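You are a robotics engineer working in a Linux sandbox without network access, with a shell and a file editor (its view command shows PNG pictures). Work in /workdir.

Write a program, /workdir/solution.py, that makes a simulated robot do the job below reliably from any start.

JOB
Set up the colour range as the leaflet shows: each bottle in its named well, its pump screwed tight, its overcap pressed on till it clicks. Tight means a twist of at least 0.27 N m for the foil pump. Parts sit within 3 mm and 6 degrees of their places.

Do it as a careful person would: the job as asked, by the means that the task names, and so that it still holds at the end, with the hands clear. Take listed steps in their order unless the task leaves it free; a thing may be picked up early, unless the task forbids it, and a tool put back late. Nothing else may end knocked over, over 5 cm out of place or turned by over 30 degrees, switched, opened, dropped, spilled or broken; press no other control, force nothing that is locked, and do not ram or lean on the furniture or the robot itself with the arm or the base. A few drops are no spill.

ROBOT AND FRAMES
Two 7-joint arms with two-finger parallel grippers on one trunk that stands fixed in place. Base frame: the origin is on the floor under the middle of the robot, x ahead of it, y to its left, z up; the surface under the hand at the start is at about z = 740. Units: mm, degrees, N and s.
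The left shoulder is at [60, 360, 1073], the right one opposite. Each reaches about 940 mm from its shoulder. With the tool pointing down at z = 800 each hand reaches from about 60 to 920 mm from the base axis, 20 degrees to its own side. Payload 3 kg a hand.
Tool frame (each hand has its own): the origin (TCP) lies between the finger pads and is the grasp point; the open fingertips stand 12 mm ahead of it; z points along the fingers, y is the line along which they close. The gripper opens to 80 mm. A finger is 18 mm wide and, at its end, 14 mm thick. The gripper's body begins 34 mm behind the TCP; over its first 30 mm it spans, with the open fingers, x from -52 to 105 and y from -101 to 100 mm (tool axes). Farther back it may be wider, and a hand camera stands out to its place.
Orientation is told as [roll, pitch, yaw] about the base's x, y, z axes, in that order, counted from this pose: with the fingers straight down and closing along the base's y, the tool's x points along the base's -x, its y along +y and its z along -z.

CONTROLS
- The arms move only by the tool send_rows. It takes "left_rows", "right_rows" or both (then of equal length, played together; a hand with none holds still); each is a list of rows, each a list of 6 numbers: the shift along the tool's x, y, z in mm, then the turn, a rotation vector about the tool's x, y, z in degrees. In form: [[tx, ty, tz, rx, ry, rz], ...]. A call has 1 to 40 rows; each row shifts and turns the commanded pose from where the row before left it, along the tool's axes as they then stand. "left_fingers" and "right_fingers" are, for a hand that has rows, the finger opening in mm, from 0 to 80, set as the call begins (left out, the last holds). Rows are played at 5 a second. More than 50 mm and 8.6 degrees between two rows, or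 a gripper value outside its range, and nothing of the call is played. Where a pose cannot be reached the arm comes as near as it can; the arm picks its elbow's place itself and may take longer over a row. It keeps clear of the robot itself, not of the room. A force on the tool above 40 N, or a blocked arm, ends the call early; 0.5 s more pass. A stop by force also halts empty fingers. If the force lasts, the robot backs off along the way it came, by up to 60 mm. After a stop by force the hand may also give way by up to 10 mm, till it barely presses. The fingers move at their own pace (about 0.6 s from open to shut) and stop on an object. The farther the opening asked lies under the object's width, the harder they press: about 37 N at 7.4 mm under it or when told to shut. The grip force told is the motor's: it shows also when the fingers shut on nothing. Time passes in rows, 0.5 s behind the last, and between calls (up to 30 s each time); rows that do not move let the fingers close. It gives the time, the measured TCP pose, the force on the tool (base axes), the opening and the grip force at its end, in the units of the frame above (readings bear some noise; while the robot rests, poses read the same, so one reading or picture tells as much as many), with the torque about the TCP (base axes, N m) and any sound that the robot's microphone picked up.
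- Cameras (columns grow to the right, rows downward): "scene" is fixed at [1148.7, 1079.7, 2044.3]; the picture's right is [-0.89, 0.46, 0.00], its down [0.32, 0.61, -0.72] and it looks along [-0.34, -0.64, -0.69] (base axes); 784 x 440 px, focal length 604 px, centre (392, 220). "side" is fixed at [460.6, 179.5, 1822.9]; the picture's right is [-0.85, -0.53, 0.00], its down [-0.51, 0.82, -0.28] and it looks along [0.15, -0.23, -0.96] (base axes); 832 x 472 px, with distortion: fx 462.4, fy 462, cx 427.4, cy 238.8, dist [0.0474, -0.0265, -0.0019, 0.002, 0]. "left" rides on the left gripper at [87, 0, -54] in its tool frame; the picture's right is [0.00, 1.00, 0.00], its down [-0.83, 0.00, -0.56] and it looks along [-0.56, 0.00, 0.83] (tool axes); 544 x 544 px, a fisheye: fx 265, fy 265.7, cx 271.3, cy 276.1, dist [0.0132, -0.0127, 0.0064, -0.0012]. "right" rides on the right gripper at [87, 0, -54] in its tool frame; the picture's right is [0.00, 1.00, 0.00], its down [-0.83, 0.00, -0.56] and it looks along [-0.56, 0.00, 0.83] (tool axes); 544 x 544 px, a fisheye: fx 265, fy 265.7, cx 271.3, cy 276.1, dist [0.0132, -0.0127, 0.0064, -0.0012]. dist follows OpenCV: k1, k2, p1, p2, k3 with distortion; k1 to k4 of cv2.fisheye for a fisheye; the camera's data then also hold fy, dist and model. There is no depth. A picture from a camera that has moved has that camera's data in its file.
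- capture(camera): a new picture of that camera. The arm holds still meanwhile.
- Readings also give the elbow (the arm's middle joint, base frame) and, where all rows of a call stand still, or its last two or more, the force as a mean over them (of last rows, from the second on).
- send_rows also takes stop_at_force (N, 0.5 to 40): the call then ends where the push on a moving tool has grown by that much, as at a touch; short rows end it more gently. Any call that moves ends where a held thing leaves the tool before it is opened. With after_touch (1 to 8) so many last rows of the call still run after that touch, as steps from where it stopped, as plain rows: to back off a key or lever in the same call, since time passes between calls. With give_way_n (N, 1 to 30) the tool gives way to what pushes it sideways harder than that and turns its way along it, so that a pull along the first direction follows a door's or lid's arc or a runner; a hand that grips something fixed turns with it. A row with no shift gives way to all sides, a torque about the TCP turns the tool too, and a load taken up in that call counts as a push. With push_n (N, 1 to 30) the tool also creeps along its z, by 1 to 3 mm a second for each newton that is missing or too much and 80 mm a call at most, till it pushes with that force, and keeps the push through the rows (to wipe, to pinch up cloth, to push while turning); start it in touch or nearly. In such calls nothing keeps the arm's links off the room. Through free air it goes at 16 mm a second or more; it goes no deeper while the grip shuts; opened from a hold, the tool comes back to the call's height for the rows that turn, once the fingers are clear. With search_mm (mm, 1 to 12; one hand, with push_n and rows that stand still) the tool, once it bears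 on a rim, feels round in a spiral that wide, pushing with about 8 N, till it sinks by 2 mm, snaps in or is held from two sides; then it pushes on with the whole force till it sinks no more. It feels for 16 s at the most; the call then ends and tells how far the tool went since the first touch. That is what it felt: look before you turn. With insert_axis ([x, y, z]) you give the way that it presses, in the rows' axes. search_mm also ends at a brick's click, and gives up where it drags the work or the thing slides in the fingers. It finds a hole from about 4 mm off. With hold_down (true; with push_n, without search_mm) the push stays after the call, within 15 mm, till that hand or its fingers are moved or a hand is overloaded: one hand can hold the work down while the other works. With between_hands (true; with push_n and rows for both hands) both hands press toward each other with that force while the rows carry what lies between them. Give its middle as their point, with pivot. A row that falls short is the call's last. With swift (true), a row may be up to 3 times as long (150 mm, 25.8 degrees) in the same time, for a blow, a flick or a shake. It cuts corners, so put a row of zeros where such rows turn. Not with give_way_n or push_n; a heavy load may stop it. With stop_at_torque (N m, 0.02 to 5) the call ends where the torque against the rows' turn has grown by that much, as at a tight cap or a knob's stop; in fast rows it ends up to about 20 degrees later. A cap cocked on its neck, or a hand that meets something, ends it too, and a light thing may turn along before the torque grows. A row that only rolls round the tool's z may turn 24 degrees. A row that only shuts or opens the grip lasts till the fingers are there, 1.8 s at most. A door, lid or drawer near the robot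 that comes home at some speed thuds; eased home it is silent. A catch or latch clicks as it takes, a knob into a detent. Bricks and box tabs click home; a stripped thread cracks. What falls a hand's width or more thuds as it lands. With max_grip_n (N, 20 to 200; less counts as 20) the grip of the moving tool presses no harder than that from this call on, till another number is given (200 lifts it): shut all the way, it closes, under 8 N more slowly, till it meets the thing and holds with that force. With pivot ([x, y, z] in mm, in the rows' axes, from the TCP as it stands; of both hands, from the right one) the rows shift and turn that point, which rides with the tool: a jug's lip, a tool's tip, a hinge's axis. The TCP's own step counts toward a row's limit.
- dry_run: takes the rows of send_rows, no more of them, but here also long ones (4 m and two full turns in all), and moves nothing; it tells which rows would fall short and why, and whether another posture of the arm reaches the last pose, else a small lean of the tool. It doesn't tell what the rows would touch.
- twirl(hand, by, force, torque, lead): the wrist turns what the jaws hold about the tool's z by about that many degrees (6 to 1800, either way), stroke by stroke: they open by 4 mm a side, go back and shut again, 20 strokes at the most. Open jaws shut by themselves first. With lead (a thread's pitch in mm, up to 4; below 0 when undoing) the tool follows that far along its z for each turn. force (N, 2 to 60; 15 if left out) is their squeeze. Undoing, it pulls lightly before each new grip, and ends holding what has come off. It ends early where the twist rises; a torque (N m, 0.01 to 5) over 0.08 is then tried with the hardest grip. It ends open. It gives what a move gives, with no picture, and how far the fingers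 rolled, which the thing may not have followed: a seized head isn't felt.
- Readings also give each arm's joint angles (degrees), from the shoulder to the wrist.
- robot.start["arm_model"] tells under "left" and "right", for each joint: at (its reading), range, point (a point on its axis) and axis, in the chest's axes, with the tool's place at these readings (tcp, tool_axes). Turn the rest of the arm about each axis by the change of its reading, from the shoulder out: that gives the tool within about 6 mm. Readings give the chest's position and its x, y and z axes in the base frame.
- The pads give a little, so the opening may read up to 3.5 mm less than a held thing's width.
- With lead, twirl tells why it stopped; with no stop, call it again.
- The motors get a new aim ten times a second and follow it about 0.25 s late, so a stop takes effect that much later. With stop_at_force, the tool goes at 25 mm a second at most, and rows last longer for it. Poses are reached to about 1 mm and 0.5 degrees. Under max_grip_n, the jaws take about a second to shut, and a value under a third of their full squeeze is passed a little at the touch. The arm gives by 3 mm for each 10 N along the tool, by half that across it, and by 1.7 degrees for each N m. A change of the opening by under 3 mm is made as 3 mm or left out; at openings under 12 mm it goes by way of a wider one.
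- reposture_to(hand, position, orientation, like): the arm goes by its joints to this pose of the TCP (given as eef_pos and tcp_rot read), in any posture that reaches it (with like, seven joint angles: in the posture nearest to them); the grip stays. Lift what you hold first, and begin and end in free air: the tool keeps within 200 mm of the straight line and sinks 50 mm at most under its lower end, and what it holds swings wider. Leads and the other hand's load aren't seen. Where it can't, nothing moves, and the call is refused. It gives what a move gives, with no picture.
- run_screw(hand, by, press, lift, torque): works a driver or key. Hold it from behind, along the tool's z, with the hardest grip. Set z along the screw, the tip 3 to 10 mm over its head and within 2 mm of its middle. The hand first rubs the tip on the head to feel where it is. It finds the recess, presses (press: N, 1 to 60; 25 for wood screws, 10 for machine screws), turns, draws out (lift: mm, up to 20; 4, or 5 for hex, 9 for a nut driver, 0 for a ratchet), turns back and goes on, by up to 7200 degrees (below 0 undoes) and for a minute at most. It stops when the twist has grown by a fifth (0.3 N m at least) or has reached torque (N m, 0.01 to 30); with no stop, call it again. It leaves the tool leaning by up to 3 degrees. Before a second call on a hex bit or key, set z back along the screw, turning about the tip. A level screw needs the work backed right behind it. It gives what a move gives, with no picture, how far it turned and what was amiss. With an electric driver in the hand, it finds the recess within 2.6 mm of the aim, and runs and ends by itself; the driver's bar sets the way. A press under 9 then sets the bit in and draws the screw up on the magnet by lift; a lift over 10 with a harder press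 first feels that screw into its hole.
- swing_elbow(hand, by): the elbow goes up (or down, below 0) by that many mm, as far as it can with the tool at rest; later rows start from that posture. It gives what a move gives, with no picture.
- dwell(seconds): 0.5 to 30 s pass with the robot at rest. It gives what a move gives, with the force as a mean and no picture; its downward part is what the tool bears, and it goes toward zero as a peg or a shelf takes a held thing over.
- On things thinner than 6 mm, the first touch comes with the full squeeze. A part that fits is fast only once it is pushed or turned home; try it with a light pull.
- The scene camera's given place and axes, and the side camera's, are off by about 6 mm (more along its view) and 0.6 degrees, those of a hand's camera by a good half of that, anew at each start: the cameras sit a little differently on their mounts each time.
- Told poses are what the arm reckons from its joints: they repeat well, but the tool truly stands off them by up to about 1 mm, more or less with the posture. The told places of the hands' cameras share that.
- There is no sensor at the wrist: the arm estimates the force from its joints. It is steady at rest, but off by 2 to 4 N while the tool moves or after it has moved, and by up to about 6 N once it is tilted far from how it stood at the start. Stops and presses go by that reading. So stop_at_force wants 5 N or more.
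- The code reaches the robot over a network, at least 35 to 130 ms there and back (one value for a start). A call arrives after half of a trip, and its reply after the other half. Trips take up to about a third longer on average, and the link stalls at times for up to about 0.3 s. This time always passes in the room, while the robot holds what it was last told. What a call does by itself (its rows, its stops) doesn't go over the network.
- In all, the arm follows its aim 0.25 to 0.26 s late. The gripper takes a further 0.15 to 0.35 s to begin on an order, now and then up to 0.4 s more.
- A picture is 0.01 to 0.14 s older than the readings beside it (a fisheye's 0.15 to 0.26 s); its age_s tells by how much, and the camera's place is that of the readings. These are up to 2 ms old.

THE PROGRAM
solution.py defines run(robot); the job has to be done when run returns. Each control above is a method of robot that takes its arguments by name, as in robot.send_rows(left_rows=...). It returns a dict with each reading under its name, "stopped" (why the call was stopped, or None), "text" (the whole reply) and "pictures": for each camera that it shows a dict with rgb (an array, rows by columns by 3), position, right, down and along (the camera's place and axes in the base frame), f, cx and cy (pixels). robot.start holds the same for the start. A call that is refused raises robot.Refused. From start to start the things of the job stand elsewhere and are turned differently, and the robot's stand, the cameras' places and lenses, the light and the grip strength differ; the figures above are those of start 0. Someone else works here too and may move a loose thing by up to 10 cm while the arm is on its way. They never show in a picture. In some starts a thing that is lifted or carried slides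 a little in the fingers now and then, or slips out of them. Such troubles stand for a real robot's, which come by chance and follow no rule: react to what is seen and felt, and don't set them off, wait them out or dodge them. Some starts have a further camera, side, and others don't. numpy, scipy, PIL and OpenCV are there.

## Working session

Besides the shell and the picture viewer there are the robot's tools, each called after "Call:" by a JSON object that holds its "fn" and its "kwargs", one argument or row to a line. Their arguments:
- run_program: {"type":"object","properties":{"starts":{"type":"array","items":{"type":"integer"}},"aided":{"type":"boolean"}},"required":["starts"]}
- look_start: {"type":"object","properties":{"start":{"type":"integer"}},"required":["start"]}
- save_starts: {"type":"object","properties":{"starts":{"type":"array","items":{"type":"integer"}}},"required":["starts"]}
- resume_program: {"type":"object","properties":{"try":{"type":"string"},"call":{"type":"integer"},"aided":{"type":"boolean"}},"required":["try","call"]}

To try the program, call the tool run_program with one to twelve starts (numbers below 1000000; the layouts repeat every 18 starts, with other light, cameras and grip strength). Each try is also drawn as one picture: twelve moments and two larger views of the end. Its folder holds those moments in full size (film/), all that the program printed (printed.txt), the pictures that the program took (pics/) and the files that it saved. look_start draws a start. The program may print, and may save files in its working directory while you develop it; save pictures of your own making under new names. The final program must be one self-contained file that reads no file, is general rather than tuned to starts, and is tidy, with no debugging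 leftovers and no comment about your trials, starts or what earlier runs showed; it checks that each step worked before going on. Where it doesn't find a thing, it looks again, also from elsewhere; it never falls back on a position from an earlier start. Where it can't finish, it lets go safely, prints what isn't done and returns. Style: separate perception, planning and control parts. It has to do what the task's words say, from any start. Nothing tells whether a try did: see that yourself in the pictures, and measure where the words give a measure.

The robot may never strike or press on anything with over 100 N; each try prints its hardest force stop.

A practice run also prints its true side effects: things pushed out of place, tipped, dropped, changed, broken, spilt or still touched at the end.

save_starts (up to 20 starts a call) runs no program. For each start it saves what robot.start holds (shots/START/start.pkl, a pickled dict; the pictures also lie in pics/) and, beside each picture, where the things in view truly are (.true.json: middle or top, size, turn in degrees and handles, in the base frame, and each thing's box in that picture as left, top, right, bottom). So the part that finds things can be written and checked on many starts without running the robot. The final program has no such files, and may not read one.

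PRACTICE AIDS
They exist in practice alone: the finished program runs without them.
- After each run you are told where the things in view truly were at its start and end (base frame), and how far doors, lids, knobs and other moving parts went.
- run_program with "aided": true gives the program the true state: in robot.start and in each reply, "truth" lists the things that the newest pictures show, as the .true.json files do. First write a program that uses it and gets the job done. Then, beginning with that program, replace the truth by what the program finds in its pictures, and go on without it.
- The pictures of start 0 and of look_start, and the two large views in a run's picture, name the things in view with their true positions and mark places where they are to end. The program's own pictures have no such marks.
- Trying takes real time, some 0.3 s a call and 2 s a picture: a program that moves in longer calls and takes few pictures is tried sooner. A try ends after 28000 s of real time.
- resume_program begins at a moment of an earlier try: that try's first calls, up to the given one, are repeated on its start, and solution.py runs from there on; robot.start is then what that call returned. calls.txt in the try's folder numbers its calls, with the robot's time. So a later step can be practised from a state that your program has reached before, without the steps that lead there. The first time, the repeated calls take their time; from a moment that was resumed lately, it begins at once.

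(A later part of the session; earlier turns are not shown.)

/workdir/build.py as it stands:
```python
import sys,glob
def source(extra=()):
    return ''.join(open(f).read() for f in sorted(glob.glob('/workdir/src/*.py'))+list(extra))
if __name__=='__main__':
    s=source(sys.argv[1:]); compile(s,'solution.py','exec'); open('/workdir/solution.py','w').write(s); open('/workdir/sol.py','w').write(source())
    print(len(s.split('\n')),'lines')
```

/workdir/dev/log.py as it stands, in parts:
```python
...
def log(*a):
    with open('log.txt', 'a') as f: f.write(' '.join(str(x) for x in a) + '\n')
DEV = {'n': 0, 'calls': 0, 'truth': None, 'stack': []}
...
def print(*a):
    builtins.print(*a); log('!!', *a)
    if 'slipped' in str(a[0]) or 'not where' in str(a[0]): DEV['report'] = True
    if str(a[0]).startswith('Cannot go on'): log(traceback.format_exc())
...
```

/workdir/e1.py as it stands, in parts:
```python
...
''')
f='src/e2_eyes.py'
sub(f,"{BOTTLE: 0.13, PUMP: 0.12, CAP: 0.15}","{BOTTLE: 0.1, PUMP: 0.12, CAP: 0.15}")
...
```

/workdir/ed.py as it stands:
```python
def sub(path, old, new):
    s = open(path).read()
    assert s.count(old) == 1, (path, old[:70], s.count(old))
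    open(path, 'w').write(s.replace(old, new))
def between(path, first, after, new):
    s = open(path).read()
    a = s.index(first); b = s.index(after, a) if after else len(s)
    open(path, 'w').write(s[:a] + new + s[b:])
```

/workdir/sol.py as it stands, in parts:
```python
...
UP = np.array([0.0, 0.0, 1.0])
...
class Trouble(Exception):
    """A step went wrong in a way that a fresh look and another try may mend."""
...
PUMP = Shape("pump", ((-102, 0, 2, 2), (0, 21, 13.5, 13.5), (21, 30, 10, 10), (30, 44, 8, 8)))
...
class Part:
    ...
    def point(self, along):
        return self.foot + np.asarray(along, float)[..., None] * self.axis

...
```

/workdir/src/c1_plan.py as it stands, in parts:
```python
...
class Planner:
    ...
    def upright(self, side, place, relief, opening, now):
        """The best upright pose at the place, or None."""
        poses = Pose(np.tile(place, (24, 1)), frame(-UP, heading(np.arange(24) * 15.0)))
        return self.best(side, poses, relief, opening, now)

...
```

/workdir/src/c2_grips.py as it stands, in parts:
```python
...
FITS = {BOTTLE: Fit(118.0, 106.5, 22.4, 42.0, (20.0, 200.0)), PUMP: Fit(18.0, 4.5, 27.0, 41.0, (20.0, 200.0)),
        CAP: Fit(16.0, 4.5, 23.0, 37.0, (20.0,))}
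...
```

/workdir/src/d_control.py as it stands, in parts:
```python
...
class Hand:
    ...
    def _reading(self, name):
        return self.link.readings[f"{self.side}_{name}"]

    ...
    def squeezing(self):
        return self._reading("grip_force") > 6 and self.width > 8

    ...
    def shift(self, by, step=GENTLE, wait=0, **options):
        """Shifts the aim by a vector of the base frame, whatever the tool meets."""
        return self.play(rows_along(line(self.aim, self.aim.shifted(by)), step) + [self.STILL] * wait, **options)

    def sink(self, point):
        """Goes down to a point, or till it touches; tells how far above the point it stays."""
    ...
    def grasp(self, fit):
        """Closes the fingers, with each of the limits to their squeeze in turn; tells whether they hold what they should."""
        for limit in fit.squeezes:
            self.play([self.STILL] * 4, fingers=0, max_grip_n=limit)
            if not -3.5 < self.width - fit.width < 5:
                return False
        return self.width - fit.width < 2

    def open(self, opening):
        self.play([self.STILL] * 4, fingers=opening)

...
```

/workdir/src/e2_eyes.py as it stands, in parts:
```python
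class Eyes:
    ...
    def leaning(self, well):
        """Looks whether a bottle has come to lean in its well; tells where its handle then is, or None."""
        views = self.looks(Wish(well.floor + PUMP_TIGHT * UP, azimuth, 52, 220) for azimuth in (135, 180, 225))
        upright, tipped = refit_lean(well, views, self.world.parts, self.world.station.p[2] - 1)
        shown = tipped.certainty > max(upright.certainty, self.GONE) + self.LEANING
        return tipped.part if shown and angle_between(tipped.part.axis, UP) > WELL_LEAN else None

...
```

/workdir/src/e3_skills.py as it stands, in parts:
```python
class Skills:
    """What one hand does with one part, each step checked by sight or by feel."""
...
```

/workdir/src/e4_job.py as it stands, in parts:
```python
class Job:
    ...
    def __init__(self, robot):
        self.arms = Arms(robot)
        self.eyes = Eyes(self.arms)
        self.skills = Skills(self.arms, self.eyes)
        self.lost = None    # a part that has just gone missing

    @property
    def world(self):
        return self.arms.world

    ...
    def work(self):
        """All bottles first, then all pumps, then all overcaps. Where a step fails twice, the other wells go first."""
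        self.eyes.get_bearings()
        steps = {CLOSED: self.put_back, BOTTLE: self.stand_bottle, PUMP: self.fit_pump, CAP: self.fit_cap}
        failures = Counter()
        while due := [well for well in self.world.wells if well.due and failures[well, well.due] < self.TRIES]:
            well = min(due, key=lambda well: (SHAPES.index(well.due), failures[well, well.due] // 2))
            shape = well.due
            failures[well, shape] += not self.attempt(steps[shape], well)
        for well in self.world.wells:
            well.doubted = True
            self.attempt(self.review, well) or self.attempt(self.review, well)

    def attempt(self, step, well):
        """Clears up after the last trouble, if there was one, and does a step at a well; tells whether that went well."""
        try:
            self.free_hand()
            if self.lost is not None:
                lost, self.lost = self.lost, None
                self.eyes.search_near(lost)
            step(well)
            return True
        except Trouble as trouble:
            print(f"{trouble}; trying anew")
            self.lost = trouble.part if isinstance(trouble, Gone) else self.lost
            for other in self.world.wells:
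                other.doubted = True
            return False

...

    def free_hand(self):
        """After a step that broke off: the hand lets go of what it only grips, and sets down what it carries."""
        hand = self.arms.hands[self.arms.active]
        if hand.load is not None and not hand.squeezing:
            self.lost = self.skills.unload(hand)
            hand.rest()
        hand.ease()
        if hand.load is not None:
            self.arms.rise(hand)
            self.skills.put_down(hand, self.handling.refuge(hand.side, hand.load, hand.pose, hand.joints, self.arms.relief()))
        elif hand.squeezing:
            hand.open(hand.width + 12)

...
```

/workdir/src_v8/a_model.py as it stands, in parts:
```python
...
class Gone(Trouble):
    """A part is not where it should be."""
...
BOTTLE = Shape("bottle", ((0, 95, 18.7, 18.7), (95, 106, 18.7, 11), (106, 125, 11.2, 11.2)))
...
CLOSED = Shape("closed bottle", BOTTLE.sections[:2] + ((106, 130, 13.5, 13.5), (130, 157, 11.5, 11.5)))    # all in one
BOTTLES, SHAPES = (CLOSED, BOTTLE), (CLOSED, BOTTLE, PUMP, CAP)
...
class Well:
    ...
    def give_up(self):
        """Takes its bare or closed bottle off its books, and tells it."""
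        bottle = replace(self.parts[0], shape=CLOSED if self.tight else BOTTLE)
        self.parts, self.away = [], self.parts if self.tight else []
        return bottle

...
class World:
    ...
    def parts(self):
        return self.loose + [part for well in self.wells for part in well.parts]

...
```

```bash
cd /workdir && grep -H "!! lean" runs/039*/log.txt runs/04*/log.txt | sed -E 's/runs.(.*).log.txt:!! lean/\1/' | awk '{print $6, $8, $1, $2, $3, $4, $10, $12, $13, $14, $16}' | sort -g | head -24; grep -h "!! lean" runs/039*/log.txt runs/04*/log.txt | wc -l; grep -n "def refit_lean" -A28 src/b2b_contour.py; cat src/b4_looks.py | sed -n 25,50p
```

```text
-0.08 -0.03 040_start156 amber 2 3 18.6 [-18.2, 51.9, 2.2] 0
-0.08 -0.04 040_start158 amber 2 3 19.8 [-18.2, -78.5, 2.6] 0
-0.08 -0.05 040_start158 amber 2 3 17.8 [15.4, -52.9, 2.4] 0
-0.07 -0.02 040_start156 clear 1 3 15.5 [-20.9, 62.7, 39.6] 112
-0.07 -0.02 044_start115 blue 2 3 16.1 [-9.0, -80.8, 3.6] 0
-0.07 -0.03 040_start158 amber 2 3 9.8 [13.3, -61.1, 2.0] 0
-0.06 -0.01 040_start156 amber 2 3 16.6 [-14.2, 53.3, 2.7] 0
-0.05 -0.01 040_start158 clear 1 3 9.4 [-5.6, 20.7, 1.1] 26
-0.05 -0.01 040_start158 clear 1 3 9.9 [-5.4, 17.4, 1.2] 26
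-0.05 0.00 040_start158 clear 1 3 9.4 [-5.9, 21.4, 1.1] 26
-0.05 0.02 040_start158 clear 1 3 13.0 [-9.0, 31.2, 1.4] 26
-0.05 0.02 044_start115 blue 1 3 16.4 [-8.4, 54.4, 3.7] 0
-0.04 -0.03 040_start158 clear 1 3 12.5 [-6.2, 13.3, 1.7] 26
-0.04 0.00 040_start158 clear 1 3 8.9 [-5.1, 21.0, 1.0] 26
-0.04 0.03 040_start158 clear 1 3 13.6 [-9.5, 32.8, 1.4] 26
0.07 0.06 040_start157 clear 3 3 1.0 [0.6, 0.1, 0.3] 0
0.07 0.07 040_start157 white 3 3 0.0 [-0.3, 0.3, 0.0] 0
0.07 0.07 040_start160 blue 3 3 0.0 [-0.3, 0.3, 0.0] 0
0.08 0.08 040_start159 blue 3 3 0.0 [-0.1, -0.1, 0.0] 0
0.08 0.08 040_start160 clear 3 3 1.0 [0.2, -0.0, 0.3] 0
0.08 0.08 040_start163 white 3 3 0.0 [-0.7, -0.8, 0.0] 0
0.08 0.08 040_start164 blue 3 3 0.0 [-0.5, -0.0, 0.0] 0
0.08 0.08 040_start167 amber 3 3 1.0 [-0.7, 0.5, 0.3] 0
0.08 0.09 040_start165 blue 3 3 1.4 [-1.2, 1.5, 0.5] 0
174
177:def refit_lean(well, views, others, floor):
178-    """Two tracings of a well's handle: with its bottle upright, and with it tipped on its heel as best fits the views."""
179-    tracings = [Tracing(part, views, others, floor) for part in well.parts]
180-
181-    def moves(x):
182-        angles = np.linalg.norm(x, axis=1)
183-        return moves_about(well.floor - WELL_FLOOR / 2 * UP, BOTTLE.radius * np.radians(angles)[:, None] * UP, x, angles)
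184-
185-    tip, _ = climb(lambda x: joint_score(tracings, moves(x), SOFT), [0, 0, 0], [15, 15, 0], 1, 31)
186-    rest = [other for other in others if other not in well.parts]
187-    return [refit(part, views, 3.0, rest, max(floor, well.handle.foot[2] - 8))
188-            for part in (well.handle, well.handle.carried_by(moves(tip[None]).at(0)))]
189-
190-
191-def refit_held(held, views):
192-    """A held part, slid and swung between the fingers to where the views show it; and the certainty gained by that.
193-
194-    It is taken to slide downward rather than sideways.
195-    """
196-    closing = np.array([0.0, 1.0, 0.0])
197-    down = unit(-views[-1].tool.R[2] * [1, 0, 1])
198-    views = [view.from_tool() for view in views]
199-    before = Tracing(held, views).certainty
200-
201-    def moves(x):
202-        return moves_about(np.zeros(3), x[:, :2] @ [down, np.cross(closing, down)], closing, x[:, 2])
203-
204-    for blur, spans, count in ((SOFT, [13, 9, 16], 19), (MEDIUM, [1.5, 1, 1.5], 5)):
205-        tracing = Tracing(held, views)


def name_bottles(world, shape):
    """Shares out the colours of the wells that wait for such a bottle among the loose ones. Once all are named, the names stay."""
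    bottles = world.all_loose(shape)
    free = [WELL_NAMES.index(well.name) for well in world.waiting_for(shape)]
    if bottles:
        for row, column in zip(*linear_sum_assignment([bottle.tints[free] for bottle in bottles])):
            bottles[row].colour = WELL_NAMES[free[column]]
            if not world.missing(shape):
                bottles[row].tints = 100.0 * (np.array(WELL_NAMES) != bottles[row].colour)


def openness(cap, view):
    """How much more of the ground shows through an overcap's far end than through its two walls; and how far to trust it."""
    ray = cap.middle - view.pose.p
    onward = cap.axis * np.sign(dot(ray, cap.axis))
    sideways = unit(np.cross(onward, ray))
    below = np.cross(sideways, onward)
    below *= np.sign(dot(below, ray))
    spread = np.linspace(-7.5, 7.5, 11)[:, None, None]
    chord, depth = cap.middle + 13.5 * onward + spread * sideways, np.sqrt(10.3 ** 2 - spread ** 2) * below
    around = cap.middle + 11 * onward + 16 * heading(np.linspace(-110, 110, 24)) @ frame(ray, onward).T
    smooth = cv2.GaussianBlur(view.rgb.astype(np.float32), (0, 0), 0.7)
    mouth, wall, ground = (view.sample(smooth, view.project(points)) for points in (
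        chord + depth * np.linspace(-0.3, 0.55, 4)[:, None], chord + depth - onward * np.linspace(2.5, 6, 4)[:, None], around))
```

```bash
cd /workdir && python - <<'E'
from ed import *
sub('src/d_control.py','self._reading("grip_force") > 6 and self.width > 8','self._reading("grip_force") > 6 and self.width > 2.5')
sub('src/a_model.py','''        bottle = replace(self.parts[0], shape=CLOSED if self.tight else BOTTLE)
        self.parts, self.away = [], self.parts if self.tight else []
''','''        bottle = replace(self.parts[0], shape=CLOSED if self.turned else BOTTLE)
        self.parts, self.away = [], self.parts if self.turned else []
''')
sub('src/e2_eyes.py','''        """Looks whether a bottle has come to lean in its well; tells where its handle then is, or None."""
''','''        """Looks whether a bottle is still in its well, and whether it leans; tells where its handle then is, or None."""
''')
sub('src/e2_eyes.py','''        return tipped.part if shown and angle''','''        if upright.certainty < 0 and len(views) > 1 and not shown:
            raise Gone(well.give_up())
        return tipped.part if shown and angle''')
between('src/e4_job.py','''        failures = Counter()
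        while due''','    def attempt(','''        while wells := self.unfinished():
            well = min(wells, key=lambda well: (SHAPES.index(well.due), self.failures[well, well.due] // 2))
            shape = well.due
            self.failures[well, shape] += not self.attempt(steps[shape], well)
            if not self.unfinished():
                self.review_all()

    def unfinished(self):
        return [well for well in self.world.wells if well.due and self.failures[well, well.due] < self.TRIES]

''')
sub('src/e4_job.py','''    def free_hand(self):''','''    def review_all(self):
        for well in self.world.wells:
            well.doubted = True
            if not self.attempt(self.review, well):
                self.failures[well, well.due] += 1
                self.attempt(self.review, well)

    def free_hand(self):''')
sub('src/e4_job.py','''        self.lost = None    # a part that has just gone missing
''','''        self.lost = None            # a part that has just gone missing
        self.failures = Counter()   # by well and shape
''')
E
sed -n 1,75p src/e4_job.py; cat dev/knock.py; python build.py; export OMP_NUM_THREADS=1; (python jobsim.py 0 1 2 3 4 5 6 7 8 > j1.txt & python jobsim.py 9 10 11 12 13 14 15 16 17 > j2.txt; wait); cat j1.txt j2.txt | sed -E 's/\[[^]]*\]//g' | cut -c1-200
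```

```text
class Job:
    """The order of the work, and what to do when a step goes wrong."""
    TRIES = 8

    def __init__(self, robot):
        self.arms = Arms(robot)
        self.eyes = Eyes(self.arms)
        self.skills = Skills(self.arms, self.eyes)
        self.lost = None            # a part that has just gone missing
        self.failures = Counter()   # by well and shape

    @property
    def world(self):
        return self.arms.world

    @property
    def handling(self):
        return self.skills.handling

    def work(self):
        """All bottles first, then all pumps, then all overcaps. Where a step fails twice, the other wells go first."""
        self.eyes.get_bearings()
        steps = {CLOSED: self.put_back, BOTTLE: self.stand_bottle, PUMP: self.fit_pump, CAP: self.fit_cap}
        while wells := self.unfinished():
            well = min(wells, key=lambda well: (SHAPES.index(well.due), self.failures[well, well.due] // 2))
            shape = well.due
            self.failures[well, shape] += not self.attempt(steps[shape], well)
            if not self.unfinished():
                self.review_all()

    def unfinished(self):
        return [well for well in self.world.wells if well.due and self.failures[well, well.due] < self.TRIES]

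    def attempt(self, step, well):
        """Clears up after the last trouble, if there was one, and does a step at a well; tells whether that went well."""
        try:
            self.free_hand()
            if self.lost is not None:
                lost, self.lost = self.lost, None
                self.eyes.search_near(lost)
            step(well)
            return True
        except Trouble as trouble:
            print(f"{trouble}; trying anew")
            self.lost = trouble.part if isinstance(trouble, Gone) else self.lost
            for other in self.world.wells:
                other.doubted = True
            return False

    def review(self, well):
        """If it is in doubt, makes sure that a well's bottle stands upright."""
        for _ in range(3):
            if well.parts and well.doubted:
                handle = self.eyes.leaning(well)
                well.doubted = well.leans = handle is not None
                if well.leans:
                    print(f"the {well.name} bottle leans; standing it upright")
                    self.skills.set_upright(well, handle)

    def review_all(self):
        for well in self.world.wells:
            well.doubted = True
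            if not self.attempt(self.review, well):
                self.failures[well, well.due] += 1
                self.attempt(self.review, well)

    def free_hand(self):
        """After a step that broke off: the hand lets go of what it only grips, and sets down what it carries."""
        hand = self.arms.hands[self.arms.active]
        if hand.load is not None and not hand.squeezing:
            self.lost = self.skills.unload(hand)
            hand.rest()
        hand.ease()


# ---------------- fault injection: tips finished stacks in their wells, to practise standing them upright
DEV['budget'] = 520
_review = Job.review
def _review_knock(self, well):
    rng = DEV.setdefault('rng', np.random.default_rng(int(abs(self.arms.link.robot.start['left_eef_pos'][0]) * 10)))
    if all(w.clicked for w in self.world.wells):
        try:
            a = rng.choice([0, 180]) + rng.uniform(-50, 50); d = heading(a); top = well.parts[2].point(20)
            poses = Pose(np.tile(top - 32 * d + 2 * UP, (2, 1)), frame(-UP, heading(np.array([a, a + 180.]))))
            stop = cheapest(self.arms.planner.best(s, poses, self.arms.relief(), 0.0, self.arms.hands[s].joints) for s in SIDES)
            if stop:
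                hand = self.arms.go_above(stop, 0.0); hand.move(stop.pose)
                hand.shift((11 + rng.uniform(20, 33)) * d, 20.0, wait=2); hand.shift(-4 * d); self.skills.leave(hand)
                log('!! KNOCK', well.name, round(a))
        except Trouble as t: log('!! knock failed', t)
    return _review(self, well)
Job.review = _review_knock
2649 lines
0 o* b b b b b p p p p RP p RP o RP o o o o* o RP !!The colour range is set up. rows 2719 calls 391 bad 0 t 24
1 b b b b b* RP b p p p p p o o o o RP o* o !!The colour range is set up. rows 2897 calls 398 bad 0 t 24
2 o* b b b b b p p p p RP p o RP o RP o o o* o !!The colour range is set up. rows 2774 calls 393 bad 0 t 24
3 b b b b b p p p RP p p RP o o RP o* o o RP o* o !!The colour range is set up. rows 2686 calls 390 bad 0 t 29
4 b b b b b p p p RP p p o o o* RP o o* o RP o* o !!The colour range is set up. rows 2813 calls 402 bad 0 t 35
5 b b b b* b b RP RP p p RP p p p RP o o RP o o o* RP o !!The colour range is set up. rows 2913 calls 399 bad 0 t 26
6 b b b b b p p RP p p p RP o o o RP o o !!The colour range is set up. rows 2635 calls 370 bad 0 t 17
7 o* b b b b b p p p p RP p o o o* RP o o* o o* o RP !!The colour range is set up. rows 2960 calls 417 bad 0 t 45
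8 b* o* o* b b b b RP b p p p p p RP o RP o o RP o o RP !!The colour range is set up. rows 2815 calls 408 bad 0 t 31
9 o* b b b b b p p RP p p p o RP o o o* o o* o !!The colour range is set up. rows 2765 calls 401 bad 0 t 35
10 b b b b b p p RP p p p o o o o o* RP o !!The colour range is set up. rows 2696 calls 381 bad 0 t 22
11 b b b b b p p p p RP p o o RP o* o RP o* o RP o RP !!The colour range is set up. rows 2710 calls 395 bad 0 t 28
12 b b b b b p p p RP p p o o RP o RP o o RP !!The colour range is set up. rows 2705 calls 372 bad 0 t 16
13 b b b b b p p p RP p RP p o RP o o o* o o* o RP RP !!The colour range is set up. rows 2662 calls 392 bad 0 t 31
14 o* b b b RP b b* b p p p p p o RP o RP o o RP o !!The colour range is set up. rows 2787 calls 397 bad 0 t 25
15 b b b b RP b p p p RP p p o RP o o RP o o RP !!The colour range is set up. rows 2717 calls 370 bad 0 t 17
16 b b b b b* b p p p RP p p o o* o RP o* o RP o* o RP o* o RP !!The colour range is set up. rows 3097 calls 428 bad 0 t 46
17 b b b b b p p RP p p p o RP RP o RP o RP o* o RP o* o RP !!The colour range is set up. rows 2775 calls 395 bad 0 t 32
```

```bash
cd /workdir && cp -r src src_v9 && cat > dev/out.py <<'E'


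# ---------------- fault injection: takes one closed bottle out of its well and lets it topple
DEV['budget'] = 520
_screw = Skills.screw
def _screw_out(self, well):
    _screw(self, well)
    if well.name == 'white' and not DEV.get('out'):
        DEV['out'] = True; hand = self.arms.hands[self.arms.active]
        hand.sink(well.parts[1].point(20)); hand.grasp(FITS[PUMP]); hand.shift(20 * UP); hand.shift(np.array([-55.0, 10, 0])); hand.open(60); hand.shift(60 * UP, 20.0)
        log('!! OUT'); raise Trouble('something happened (injected)')
Skills.screw = _screw_out
E
python build.py dev/log.py dev/out.py
```

```text
2808 lines
```

Call:
{"fn": "run_program", "kwargs": {
  "starts": [115,165,128,138],
  "aided": true
}}

```text
start 115: the program ran to its end; ended at 1853 s after 1298 calls; force stops 0; side effects: none; picture: runs/045_start115/film.png
truly, at the start (base frame, mm): display bottle middle [478.0, 131.0, 812.0], turned -11.0 degrees; display bottle middle [699.0, 346.0, 812.0], turned -84.0 degrees; display bottle middle [504.0, 276.0, 812.0], turned 12.0 degrees; display bottle middle [481.0, 68.0, 812.0], turned -154.0 degrees; display bottle middle [547.0, 397.0, 812.0], turned 66.0 degrees; foil pump middle [487.0, -226.0, 829.0], turned -90.0 degrees; pump overcap middle [425.0, 87.0, 761.0], turned 25.0 degrees; foil pump middle [487.0, -276.0, 829.0], turned -90.0 degrees; pump overcap middle [691.0, 135.0, 761.0], turned -172.0 degrees; foil pump middle [487.0, -326.0, 829.0], turned -90.0 degrees; pump overcap middle [645.0, 197.0, 761.0], turned -85.0 degrees; foil pump middle [487.0, -376.0, 829.0], turned -90.0 degrees; pump overcap middle [447.0, 9.0, 761.0], turned -64.0 degrees; foil pump middle [487.0, -426.0, 829.0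], turned -90.0 degrees; pump overcap middle [474.0, -117.0, 761.0], turned 27.0 degrees; second foil pump head middle [487.0, -276.0, 901.0], slid to -0.0 (shut 0.0, open 5.0)
truly, at the end (base frame, mm): display bottle middle [607.0, 98.0, 820.0], turned -122.0 degrees; display bottle middle [606.0, 34.0, 820.0], turned 33.0 degrees; display bottle middle [607.0, -30.0, 820.0], turned -99.0 degrees; display bottle middle [606.0, -94.0, 820.0], turned 164.0 degrees; display bottle middle [606.0, -158.0, 820.0], turned -47.0 degrees; foil pump middle [607.0, 98.0, 831.0], turned -81.0 degrees; pump overcap middle [606.0, 34.0, 901.0], turned 90.0 degrees; foil pump middle [606.0, 34.0, 831.0], turned 150.0 degrees; pump overcap middle [606.0, -94.0, 901.0], turned -164.0 degrees; foil pump middle [607.0, -30.0, 831.0], turned -57.0 degrees; pump overcap middle [607.0, 98.0, 901.0], turned 104.0 degrees; foil pump middle [606.0, -158.0, 831.0], turned -31.0 degrees; pump overcap middle [607.0, -30.0, 901.0], turned -60.0 degrees; foil pump middle [606.0, -94.0, 831.0], turned 17.0 degrees; pump overcap middle [606.0, -158.0, 901.0], turned 7.0 degrees; pump hanger middle [487.0, -326.0, 808.0], turned -90.0 degrees
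truly, parts that move: second foil pump head slides from 0 (shut) to 5 (open) mm: -0 at the start, -0 to -0 on the way, -0 at the end; first foil pump head slides from 0 (shut) to 5 (open) mm: -0 at the start, -0 to -0 on the way, -0 at the end; third foil pump head slides from 0 (shut) to 5 (open) mm: -0 at the start, -0 to -0 on the way, -0 at the end; fifth foil pump head slides from 0 (shut) to 5 (open) mm: -0 at the start, -0 to -0 on the way, -0 at the end; fourth foil pump head slides from 0 (shut) to 5 (open) mm: -0 at the start, -0 to -0 on the way, -0 at the end
something happened (injected); trying anew
the white closed bottle is not where it was; trying anew
the overcap slipped out of the right hand; trying anew
The colour range is set up.

start 165: the program ran to its end; ended at 2231 s after 1631 calls; force stops 2, the hardest at 47 N; side effects: none; picture: runs/045_start165/film.png
truly, at the start (base frame, mm): display bottle middle [515.0, -237.0, 812.0], turned -166.0 degrees; display bottle middle [403.0, 243.0, 812.0], turned -48.0 degrees; display bottle middle [399.0, 117.0, 812.0], turned -131.0 degrees; display bottle middle [448.0, 41.0, 812.0], turned 9.0 degrees; display bottle middle [644.0, 299.0, 812.0], turned -171.0 degrees; foil pump middle [487.0, -326.0, 829.0], turned -90.0 degrees; pump overcap middle [599.0, 67.0, 761.0], turned -171.0 degrees; foil pump middle [487.0, -376.0, 829.0], turned -90.0 degrees; pump overcap middle [471.0, -81.0, 761.0], turned -130.0 degrees; foil pump middle [487.0, -426.0, 829.0], turned -90.0 degrees; pump overcap middle [518.0, -133.0, 761.0], turned 33.0 degrees; foil pump middle [487.0, -476.0, 829.0], turned -90.0 degrees; pump overcap middle [500.0, 111.0, 761.0], turned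 137.0 degrees; foil pump middle [487.0, -526.0, 829.0], turned -90.0 degrees; pump overcap middle [425.0, -83.0, 761.0], turned -109.0 degrees; first foil pump head middle [487.0, -326.0, 901.0], slid to -0.0 (shut 0.0, open 5.0)
truly, at the end (base frame, mm): display bottle middle [606.0, -1.0, 820.0], turned 72.0 degrees; display bottle middle [124.0, 409.0, 19.0], turned -119.0 degrees; display bottle middle [606.0, -130.0, 820.0], turned 62.0 degrees; display bottle middle [606.0, -193.0, 820.0], turned -144.0 degrees; display bottle middle [606.0, -257.0, 820.0], turned -16.0 degrees; foil pump middle [606.0, -1.0, 831.0], turned 69.0 degrees; pump overcap middle [606.0, -257.0, 901.0], turned -45.0 degrees; foil pump middle [606.0, -257.0, 831.0], turned -40.0 degrees; pump overcap middle [606.0, -1.0, 901.0], turned -94.0 degrees; foil pump middle [133.0, 404.0, 19.0], turned 61.0 degrees; pump overcap middle [538.0, -157.0, 761.0], turned -52.0 degrees; foil pump middle [606.0, -130.0, 831.0], turned -146.0 degrees; pump overcap middle [606.0, -130.0, 901.0], turned -108.0 degrees; foil pump middle [606.0, -193.0, 831.0], turned 21.0 degrees; pump overcap middle [606.0, -193.0, 901.0], turned -85.0 degrees; pump hanger middle [487.0, -426.0, 808.0], turned -90.0 degrees
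truly, parts that move: first foil pump head slides from 0 (shut) to 5 (open) mm: -0 at the start, -0 to -0 on the way, -0 at the end; third foil pump head slides from 0 (shut) to 5 (open) mm: -0 at the start, -0 to -0 on the way, -0 at the end; fourth foil pump head slides from 0 (shut) to 5 (open) mm: -0 at the start, -0 to -0 on the way, -0 at the end; fifth foil pump head slides from 0 (shut) to 5 (open) mm: -0 at the start, -0 to -0 on the way, -0 at the end; second foil pump head slides from 0 (shut) to 5 (open) mm: -0 at the start, -0 to -0 on the way, -0 at the end
something happened (injected); trying anew
the overcap is not where it was; trying anew
the overcap is not where it was; trying anew
the white closed bottle is not where it was; trying anew
the left arm did not get through: None; doing without that view
no closed bottle is found for the white well; trying anew
no closed bottle is found for the white well; trying anew
no closed bottle is found for the white well; trying anew
no closed bottle is found for the white well; trying anew
no closed bottle is found for the white well; trying anew
no closed bottle is found for the white well; trying anew
no closed bottle is found for the white well; trying anew
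no closed bottle is found for the white well; trying anew
Not done: the white well has no bottle.

start 128: the program ran to its end; ended at 1780 s after 1284 calls; force stops 0; side effects: none; picture: runs/045_start128/film.png
truly, at the start (base frame, mm): display bottle middle [811.0, 209.0, 812.0], turned 36.0 degrees; display bottle middle [828.0, 396.0, 812.0], turned 152.0 degrees; display bottle middle [560.0, 67.0, 812.0], turned -59.0 degrees; display bottle middle [713.0, 300.0, 812.0], turned 48.0 degrees; display bottle middle [560.0, 400.0, 812.0], turned 62.0 degrees; foil pump middle [637.0, -226.0, 829.0], turned -90.0 degrees; pump overcap middle [635.0, 134.0, 761.0], turned -73.0 degrees; foil pump middle [637.0, -276.0, 829.0], turned -90.0 degrees; pump overcap middle [784.0, 269.0, 761.0], turned 94.0 degrees; foil pump middle [637.0, -326.0, 829.0], turned -90.0 degrees; pump overcap middle [825.0, 125.0, 761.0], turned 131.0 degrees; foil pump middle [637.0, -376.0, 829.0], turned -90.0 degrees; pump overcap middle [620.0, 235.0, 761.0], turned -5.0 degrees; foil pump middle [637.0, -426.0, 829.0], turned -90.0 degrees; pump overcap middle [547.0, 244.0, 761.0], turned 179.0 degrees; first foil pump head middle [637.0, -226.0, 901.0], slid to -0.0 (shut 0.0, open 5.0)
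truly, at the end (base frame, mm): display bottle middle [756.0, 99.0, 820.0], turned -80.0 degrees; display bottle middle [756.0, 34.0, 820.0], turned 38.0 degrees; display bottle middle [757.0, -29.0, 820.0], turned 166.0 degrees; display bottle middle [756.0, -93.0, 820.0], turned -54.0 degrees; display bottle middle [756.0, -157.0, 820.0], turned -44.0 degrees; foil pump middle [756.0, 99.0, 831.0], turned 6.0 degrees; pump overcap middle [756.0, -93.0, 901.0], turned -165.0 degrees; foil pump middle [756.0, 34.0, 831.0], turned 75.0 degrees; pump overcap middle [756.0, -157.0, 901.0], turned -120.0 degrees; foil pump middle [757.0, -29.0, 831.0], turned -31.0 degrees; pump overcap middle [756.0, 99.0, 901.0], turned 55.0 degrees; foil pump middle [756.0, -157.0, 831.0], turned 58.0 degrees; pump overcap middle [757.0, -29.0, 901.0], turned -120.0 degrees; foil pump middle [756.0, -93.0, 831.0], turned 49.0 degrees; pump overcap middle [756.0, 34.0, 901.0], turned -166.0 degrees
truly, parts that move: first foil pump head slides from 0 (shut) to 5 (open) mm: -0 at the start, -0 to -0 on the way, -0 at the end; third foil pump head slides from 0 (shut) to 5 (open) mm: -0 at the start, -0 to -0 on the way, -0 at the end; fifth foil pump head slides from 0 (shut) to 5 (open) mm: -0 at the start, -0 to -0 on the way, -0 at the end; second foil pump head slides from 0 (shut) to 5 (open) mm: -0 at the start, -0 to -0 on the way, -0 at the end; fourth foil pump head slides from 0 (shut) to 5 (open) mm: -0 at the start, -0 to -0 on the way, -0 at the end
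something happened (injected); trying anew
the white closed bottle is not where it was; trying anew
The colour range is set up.

start 138: the program ran to its end; ended at 1772 s after 1304 calls; force stops 3, the hardest at 40 N; side effects: none; picture: runs/045_start138/film.png
truly, at the start (base frame, mm): display bottle middle [484.0, 229.0, 812.0], turned 62.0 degrees; display bottle middle [748.0, 363.0, 812.0], turned -67.0 degrees; display bottle middle [512.0, 78.0, 812.0], turned 73.0 degrees; display bottle middle [475.0, 395.0, 812.0], turned 149.0 degrees; display bottle middle [551.0, 409.0, 812.0], turned -137.0 degrees; foil pump middle [537.0, -226.0, 829.0], turned -90.0 degrees; pump overcap middle [451.0, 132.0, 761.0], turned -122.0 degrees; foil pump middle [537.0, -276.0, 829.0], turned -90.0 degrees; pump overcap middle [681.0, 313.0, 761.0], turned -109.0 degrees; foil pump middle [537.0, -326.0, 829.0], turned -90.0 degrees; pump overcap middle [686.0, 356.0, 761.0], turned 74.0 degrees; foil pump middle [537.0, -376.0, 829.0], turned -90.0 degrees; pump overcap middle [502.0, -81.0, 761.0], turned 65.0 degrees; foil pump middle [537.0, -426.0, 829.0], turned -90.0 degrees; pump overcap middle [526.0, 155.0, 761.0], turned -56.0 degrees; first foil pump head middle [537.0, -226.0, 901.0], slid to -0.0 (shut 0.0, open 5.0)
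truly, at the end (base frame, mm): display bottle middle [657.0, 99.0, 820.0], turned -69.0 degrees; display bottle middle [656.0, 35.0, 820.0], turned -56.0 degrees; display bottle middle [657.0, -30.0, 820.0], turned -49.0 degrees; display bottle middle [657.0, -94.0, 820.0], turned -79.0 degrees; display bottle middle [656.0, -157.0, 820.0], turned -110.0 degrees; foil pump middle [657.0, 99.0, 831.0], turned -12.0 degrees; pump overcap middle [657.0, 99.0, 901.0], turned -60.0 degrees; foil pump middle [656.0, 35.0, 831.0], turned 155.0 degrees; pump overcap middle [657.0, -30.0, 901.0], turned -162.0 degrees; foil pump middle [657.0, -30.0, 831.0], turned 80.0 degrees; pump overcap middle [657.0, -94.0, 901.0], turned 180.0 degrees; foil pump middle [656.0, -157.0, 831.0], turned 162.0 degrees; pump overcap middle [656.0, -157.0, 901.0], turned -68.0 degrees; foil pump middle [657.0, -94.0, 831.0], turned 42.0 degrees; pump overcap middle [656.0, 35.0, 901.0], turned -60.0 degrees
truly, parts that move: first foil pump head slides from 0 (shut) to 5 (open) mm: -0 at the start, -0 to -0 on the way, -0 at the end; third foil pump head slides from 0 (shut) to 5 (open) mm: -0 at the start, -0 to -0 on the way, -0 at the end; fifth foil pump head slides from 0 (shut) to 5 (open) mm: -0 at the start, -0 to -0 on the way, -0 at the end; second foil pump head slides from 0 (shut) to 5 (open) mm: -0 at the start, -0 to -0 on the way, -0 at the end; fourth foil pump head slides from 0 (shut) to 5 (open) mm: -0 at the start, -0 to -0 on the way, -0 at the end
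the white bottle slipped out of the left hand; trying anew
something happened (injected); trying anew
the white closed bottle is not where it was; trying anew
The colour range is set up.
```

```bash
cd /workdir && f=runs/045_start165/log.txt; grep -nE "!!|passed its limit" $f | grep -v "lean\|no closed" | cut -c1-220; n=$(grep -n "overcap is not where" $f | head -1 | cut -d: -f1); sed -n "$((n-14)),$((n))p" $f | cut -c1-200; grep -h "passed its limit" runs/045_start138/log.txt | cut -c1-200; cat > t57.py <<'E'
from t55 import *
for r in R:
    if r['f'][:3] in sys.argv[1:]:
        print(r['f'][9:],r['well'],round(r['g']),r['zmin'],' | '.join(f"F{x['F']:.0f} y{x['yaw']:.0f} r{x['rel']:.0f}{'!'*x['stop']}" for x in r['rows'] if x['g']>22 and (x['k']>4 or x['o']) and x['yaw'] is not None))
E
python t57.py 045
```

```text
413:!! OUT
414:!! something happened (injected); trying anew
609:   580 r 4  t 835.6 p [608.1, -192.2, 889.8] r [  -0.    1. -179.] q7 -168 F [0.0, 0.9, 3.3] Tz 0.01 w 26.3 g 28.5 pump [607.0, -193.0, 831.0] bottle [607.0, -193.0] yaw -75.0 tilt 1 rel 190.0 ['stopped in row 4 (rig
679:   645 r 3  t 922.3 p [608.3, -256.2, 894.6] r [   0.    1. -158.] q7 -181 F [0.1, 0.3, 4.0] Tz 0.18 w 26.3 g 28.4 pump [607.0, -257.0, 835.0] bottle [607.0, -258.0] yaw 98.0 tilt 1 rel 203.0 ['stopped in row 3 (righ
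756:!! the overcap is not where it was; trying anew
800:!! found overcap@[538.0, -156.6, 761.5]ax[-0.77, -0.64, 0.0] local [-67.2, -27.4, -13.5] true-err [-0.0, 0.4, 0.5] tilt 89 yaw -52.0
801:!! UNFOUND display bottle [124.0, 409.0, 19.0] local [-478.5, 540.1, -756.0] tilt 90 yaw -119.0 [-2.0, 39.0]
802:!! UNFOUND foil pump [133.0, 404.0, 19.0] local [-469.5, 535.1, -756.0] tilt 90 yaw 61.0 [2.0, 35.0]
803:!! UNFOUND pump overcap [669.0, 299.0, 762.0] local [66.0, 427.5, -13.0] tilt 90 yaw 48.0 [748.0, 775.0]
863:!! the overcap is not where it was; trying anew
899:!! found overcap@[668.6, 299.2, 761.5]ax[0.75, -0.66, 0.0] local [65.5, 427.8, -13.5] true-err [-0.4, 0.2, -0.5] tilt 90 yaw 48.0
900:!! UNFOUND display bottle [124.0, 409.0, 19.0] local [-478.5, 540.1, -756.0] tilt 90 yaw -119.0 [-2.0, 39.0]
901:!! UNFOUND foil pump [133.0, 404.0, 19.0] local [-469.5, 535.1, -756.0] tilt 90 yaw 61.0 [2.0, 35.0]
914:!! the white closed bottle is not where it was; trying anew
934:!! UNFOUND display bottle [124.0, 409.0, 19.0] local [-478.5, 540.1, -756.0] tilt 90 yaw -119.0 [-2.0, 39.0]
935:!! UNFOUND foil pump [133.0, 404.0, 19.0] local [-469.5, 535.1, -756.0] tilt 90 yaw 61.0 [2.0, 35.0]
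979:!! the left arm did not get through: None; doing without that view
1638:!! Not done: the white well has no bottle.
   refit overcap@[508.8, -140.4, 761.5]ax[-0.71, -0.7, 0.0] moved [-9.6, -8.1, 0.0] q 0.41 proof 0.42 true-err [-0.2, 0.6, -0.5] tilt 90 yaw 134.0
   vote -0.20 2 truth says +1
>> orient overcap@[470.3, -80.4, 761.5]ax[0.64, 0.77, 0.0]
   711 r 2  t 1009.6 p [508.1, -133.7, 929.1] r [  -0.    6. -173.] q7 -157 F [2.6, 0.8, -0.9] Tz -0.16 w 41.3 g 0.0  
   712 r 4  t 1011.1 p [433.8, -97.4, 928.6] r [   0.  -12. -155.] q7 -171 F [2.5, -0.2, 2.1] Tz -0.11 w 41.3 g 0.0  
   above right q [  20.    3.   14.  136.    1.   53. -171.] elbow [143.0, -307.9, 1384.8] cost 2.0
   713 r 3  t 1012.3 p [434.6, -97.4, 881.9] r [   0.  -12. -155.] q7 -171 F [1.7, 2.2, 0.4] Tz 0.22 w 41.3 g 0.0  
   pic 91 right
   717 r 3  t 1014.9 p [434.0, -97.6, 929.0] r [   0.  -12. -155.] q7 -172 F [1.5, 0.9, -1.6] Tz -0.11 w 41.3 g 0.2  
   718 r 21  t 1019.6 p [487.0, -60.6, 928.5] r [  0. -12.  50.] q7 -22 F [1.3, 0.3, -1.6] Tz 0.13 w 41.3 g 0.1  
   above right q [ 29.   4.   6. 140.   8.  24. -22.] elbow [149.0, -300.8, 1382.0] cost 2.9
   719 r 1  t 1020.4 p [486.9, -60.4, 920.1] r [  0. -12.  50.] q7 -22 F [1.5, 1.0, -0.1] Tz 0.26 w 41.3 g 0.1  
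   pic 92 right
   refit overcap@[475.9, -81.5, 761.5]ax[0.85, 0.52, 0.0] moved [5.5, -1.2, 0.0] q -0.01 proof 0.00 true-err [50.9, 1.5, 0.5] tilt 90 yaw -109.0
!! the overcap is not where it was; trying anew
   656 r 2  t 901.6 p [657.4, -92.9, 889.9] r [   0.    1. -161.] q7 -169 F [-0.2, -1.2, 1.5] Tz -0.02 w 25.9 g 27.3 pump [657.0, -93.0, 831.0] bottle [657.0, -93.0] yaw 3.0 tilt 1 rel 238.0 ['stopped
   752 r 8 {'torque': 0.3} t 1036.4 p [657.0, -157.5, 889.6] r [   0.    1. -172.] q7 -166 F [1.0, -1.0, 1.4] Tz 0.05 w 26.0 g 27.2 pump [657.0, -157.0, 831.0] bottle [657.0, -157.0] yaw -168.0 tilt 0
   754 r 4  t 1038.9 p [657.5, -156.6, 889.8] r [   0.    2. -172.] q7 -166 F [0.2, 0.1, 2.1] Tz 0.05 w 26.0 g 27.1 pump [658.0, -157.0, 831.0] bottle [658.0, -157.0] yaw -168.0 tilt 1 rel 86.0 ['stop
115 black 26 887.6 F3 y-6 r144 | F33 y-9 r289 | F32 y-12 r74 | F2 y-12 r74 | F31 y-14 r208 | F35 y-44 r314 | F1 y-44 r314 | F4 y-48 r314! | F33 y-83 r318 | F31 y-122 r319
115 white 26 886.4 F4 y-102 r63 | F28 y-104 r203 | F34 y-106 r343 | F1 y-106 r343 | F27 y-109 r118 | F30 y-129 r236 | F3 y-130 r235 | F4 y-131 r238! | F32 y-162 r243 | F34 y160 r243
115 blue 26 889.2 F1 y13 r138 | F31 y11 r285 | F34 y9 r72 | F0 y9 r73 | F31 y7 r207 | F35 y-18 r319 | F-0 y-18 r319 | F3 y-20 r318! | F34 y-59 r318 | F34 y-98 r319
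115 amber 26 889.1 F0 y-168 r327 | F27 y-170 r109 | F31 y-172 r252 | F0 y-173 r251 | F31 y-175 r28 | F32 y159 r141 | F1 y158 r141 | F32 y118 r141 | F32 y6 r148 | F37 y-113 r147 | F0 y-113 r147 | F3 y-116 r148! | F34 y-156 r147 | F34 y164 r147
115 clear 26 889.0 F1 y66 r171 | F30 y64 r317 | F35 y62 r103 | F-0 y62 r104 | F30 y59 r239 | F31 y25 r343 | F0 y24 r343 | F4 y23 r344! | F34 y-16 r344 | F32 y-47 r345
128 black 26 887.2 F0 y21 r96 | F26 y19 r236 | F29 y16 r14 | F-1 y17 r15 | F26 y14 r151 | F28 y-9 r267 | F-0 y-10 r267 | F5 y-10 r267! | F30 y-41 r274 | F30 y-80 r274
128 white 26 885.6 F1 y103 r143 | F34 y101 r290 | F30 y98 r75 | F1 y98 r75 | F29 y95 r214 | F33 y59 r319 | F1 y58 r318 | F5 y32 r318! | F34 y-1 r324 | F33 y-40 r323
128 blue 26 889.1 F1 y-88 r17 | F25 y-90 r155 | F29 y-92 r294 | F0 y-92 r294 | F26 y-95 r71 | F27 y-115 r191 | F-2 y-116 r191 | F2 y-116 r196! | F29 y-155 r196 | F32 y165 r196
128 amber 26 889.3 F-2 y47 r77 | F27 y46 r217 | F26 y45 r357 | F-1 y45 r357 | F24 y43 r134 | F27 y27 r257 | F-2 y27 r257 | F2 y25 r258! | F29 y-14 r257 | F28 y-53 r258
128 clear 26 889.1 F-2 y62 r87 | F26 y60 r224 | F26 y57 r1 | F-2 y57 r1 | F26 y55 r136 | F26 y33 r252 | F-2 y33 r253 | F4 y32 r254! | F31 y-6 r256 | F33 y-44 r257
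138 black 27 888.5 F-1 y33 r123 | F30 y31 r268 | F32 y30 r54 | F-1 y30 r54 | F27 y29 r190 | F29 y6 r304 | F-1 y4 r303 | F1 y5 r303! | F32 y-32 r304 | F29 y-69 r303
138 white 27 886.8 F-0 y-106 r328 | F27 y-108 r110 | F29 y-111 r251 | F0 y-111 r251 | F30 y-114 r26 | F30 y-138 r139 | F-0 y-138 r139 | F3 y-140 r140! | F32 y-171 r148 | F32 y150 r149
138 blue 27 888.8 F0 y59 r51 | F28 y56 r191 | F27 y54 r331 | F0 y54 r331 | F28 y51 r105 | F31 y37 r229 | F-1 y37 r229 | F3 y31 r231! | F31 y-9 r231 | F31 y-48 r232
138 amber 28 888.8 F-1 y29 r59 | F27 y27 r201 | F26 y26 r345 | F-0 y26 r345 | F26 y24 r121 | F32 y4 r239 | F-1 y3 r238 | F4 y1 r239! | F28 y-38 r239 | F31 y-77 r239
138 clear 28 881.0 F-0 y-137 r268 | F30 y-139 r52 | F28 y-142 r196 | F-1 y-142 r195 | F26 y-147 r328 | F32 y-166 r86 | F0 y-166 r86 | F1 y-168 r86! | F33 y81 r87 | F22 y-5 r87 | F0 y-5 r88 | F2 y-32 r88! | F34 y-71 r88 | F33 y-110 r88
165 black 28 889.1 F0 y180 r185 | F25 y177 r321 | F28 y175 r99 | F-0 y175 r100 | F28 y172 r234 | F29 y155 r354 | F2 y155 r355 | F3 y144 r356! | F36 y108 r359 | F36 y73 r4
165 white 28 885.8 F1 y-62 r8 | F24 y-64 r147 | F30 y-66 r285 | F0 y-66 r284 | F29 y-68 r61 | F25 y-81 r187 | F-0 y-82 r186 | F1 y-81 r189! | F34 y-121 r189 | F34 y-160 r189
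165 blue 28 889.2 F1 y-179 r36 | F29 y179 r179 | F29 y176 r322 | F0 y176 r322 | F28 y174 r99 | F31 y142 r206 | F1 y141 r206 | F3 y139 r206! | F34 y100 r206 | F36 y62 r208
165 amber 28 888.2 F1 y-34 r16 | F34 y-36 r163 | F30 y-39 r311 | F-1 y-39 r311 | F30 y-42 r86 | F36 y-75 r190 | F1 y-75 r191 | F4 y-78 r190! | F34 y-111 r196 | F32 y-143 r196
165 clear 28 889.0 F1 y98 r203 | F28 y96 r345 | F28 y94 r126 | F1 y94 r126 | F29 y92 r266 | F29 y65 r21 | F-0 y64 r20 | F5 y62 r20! | F35 y25 r23 | F36 y-15 r23
```

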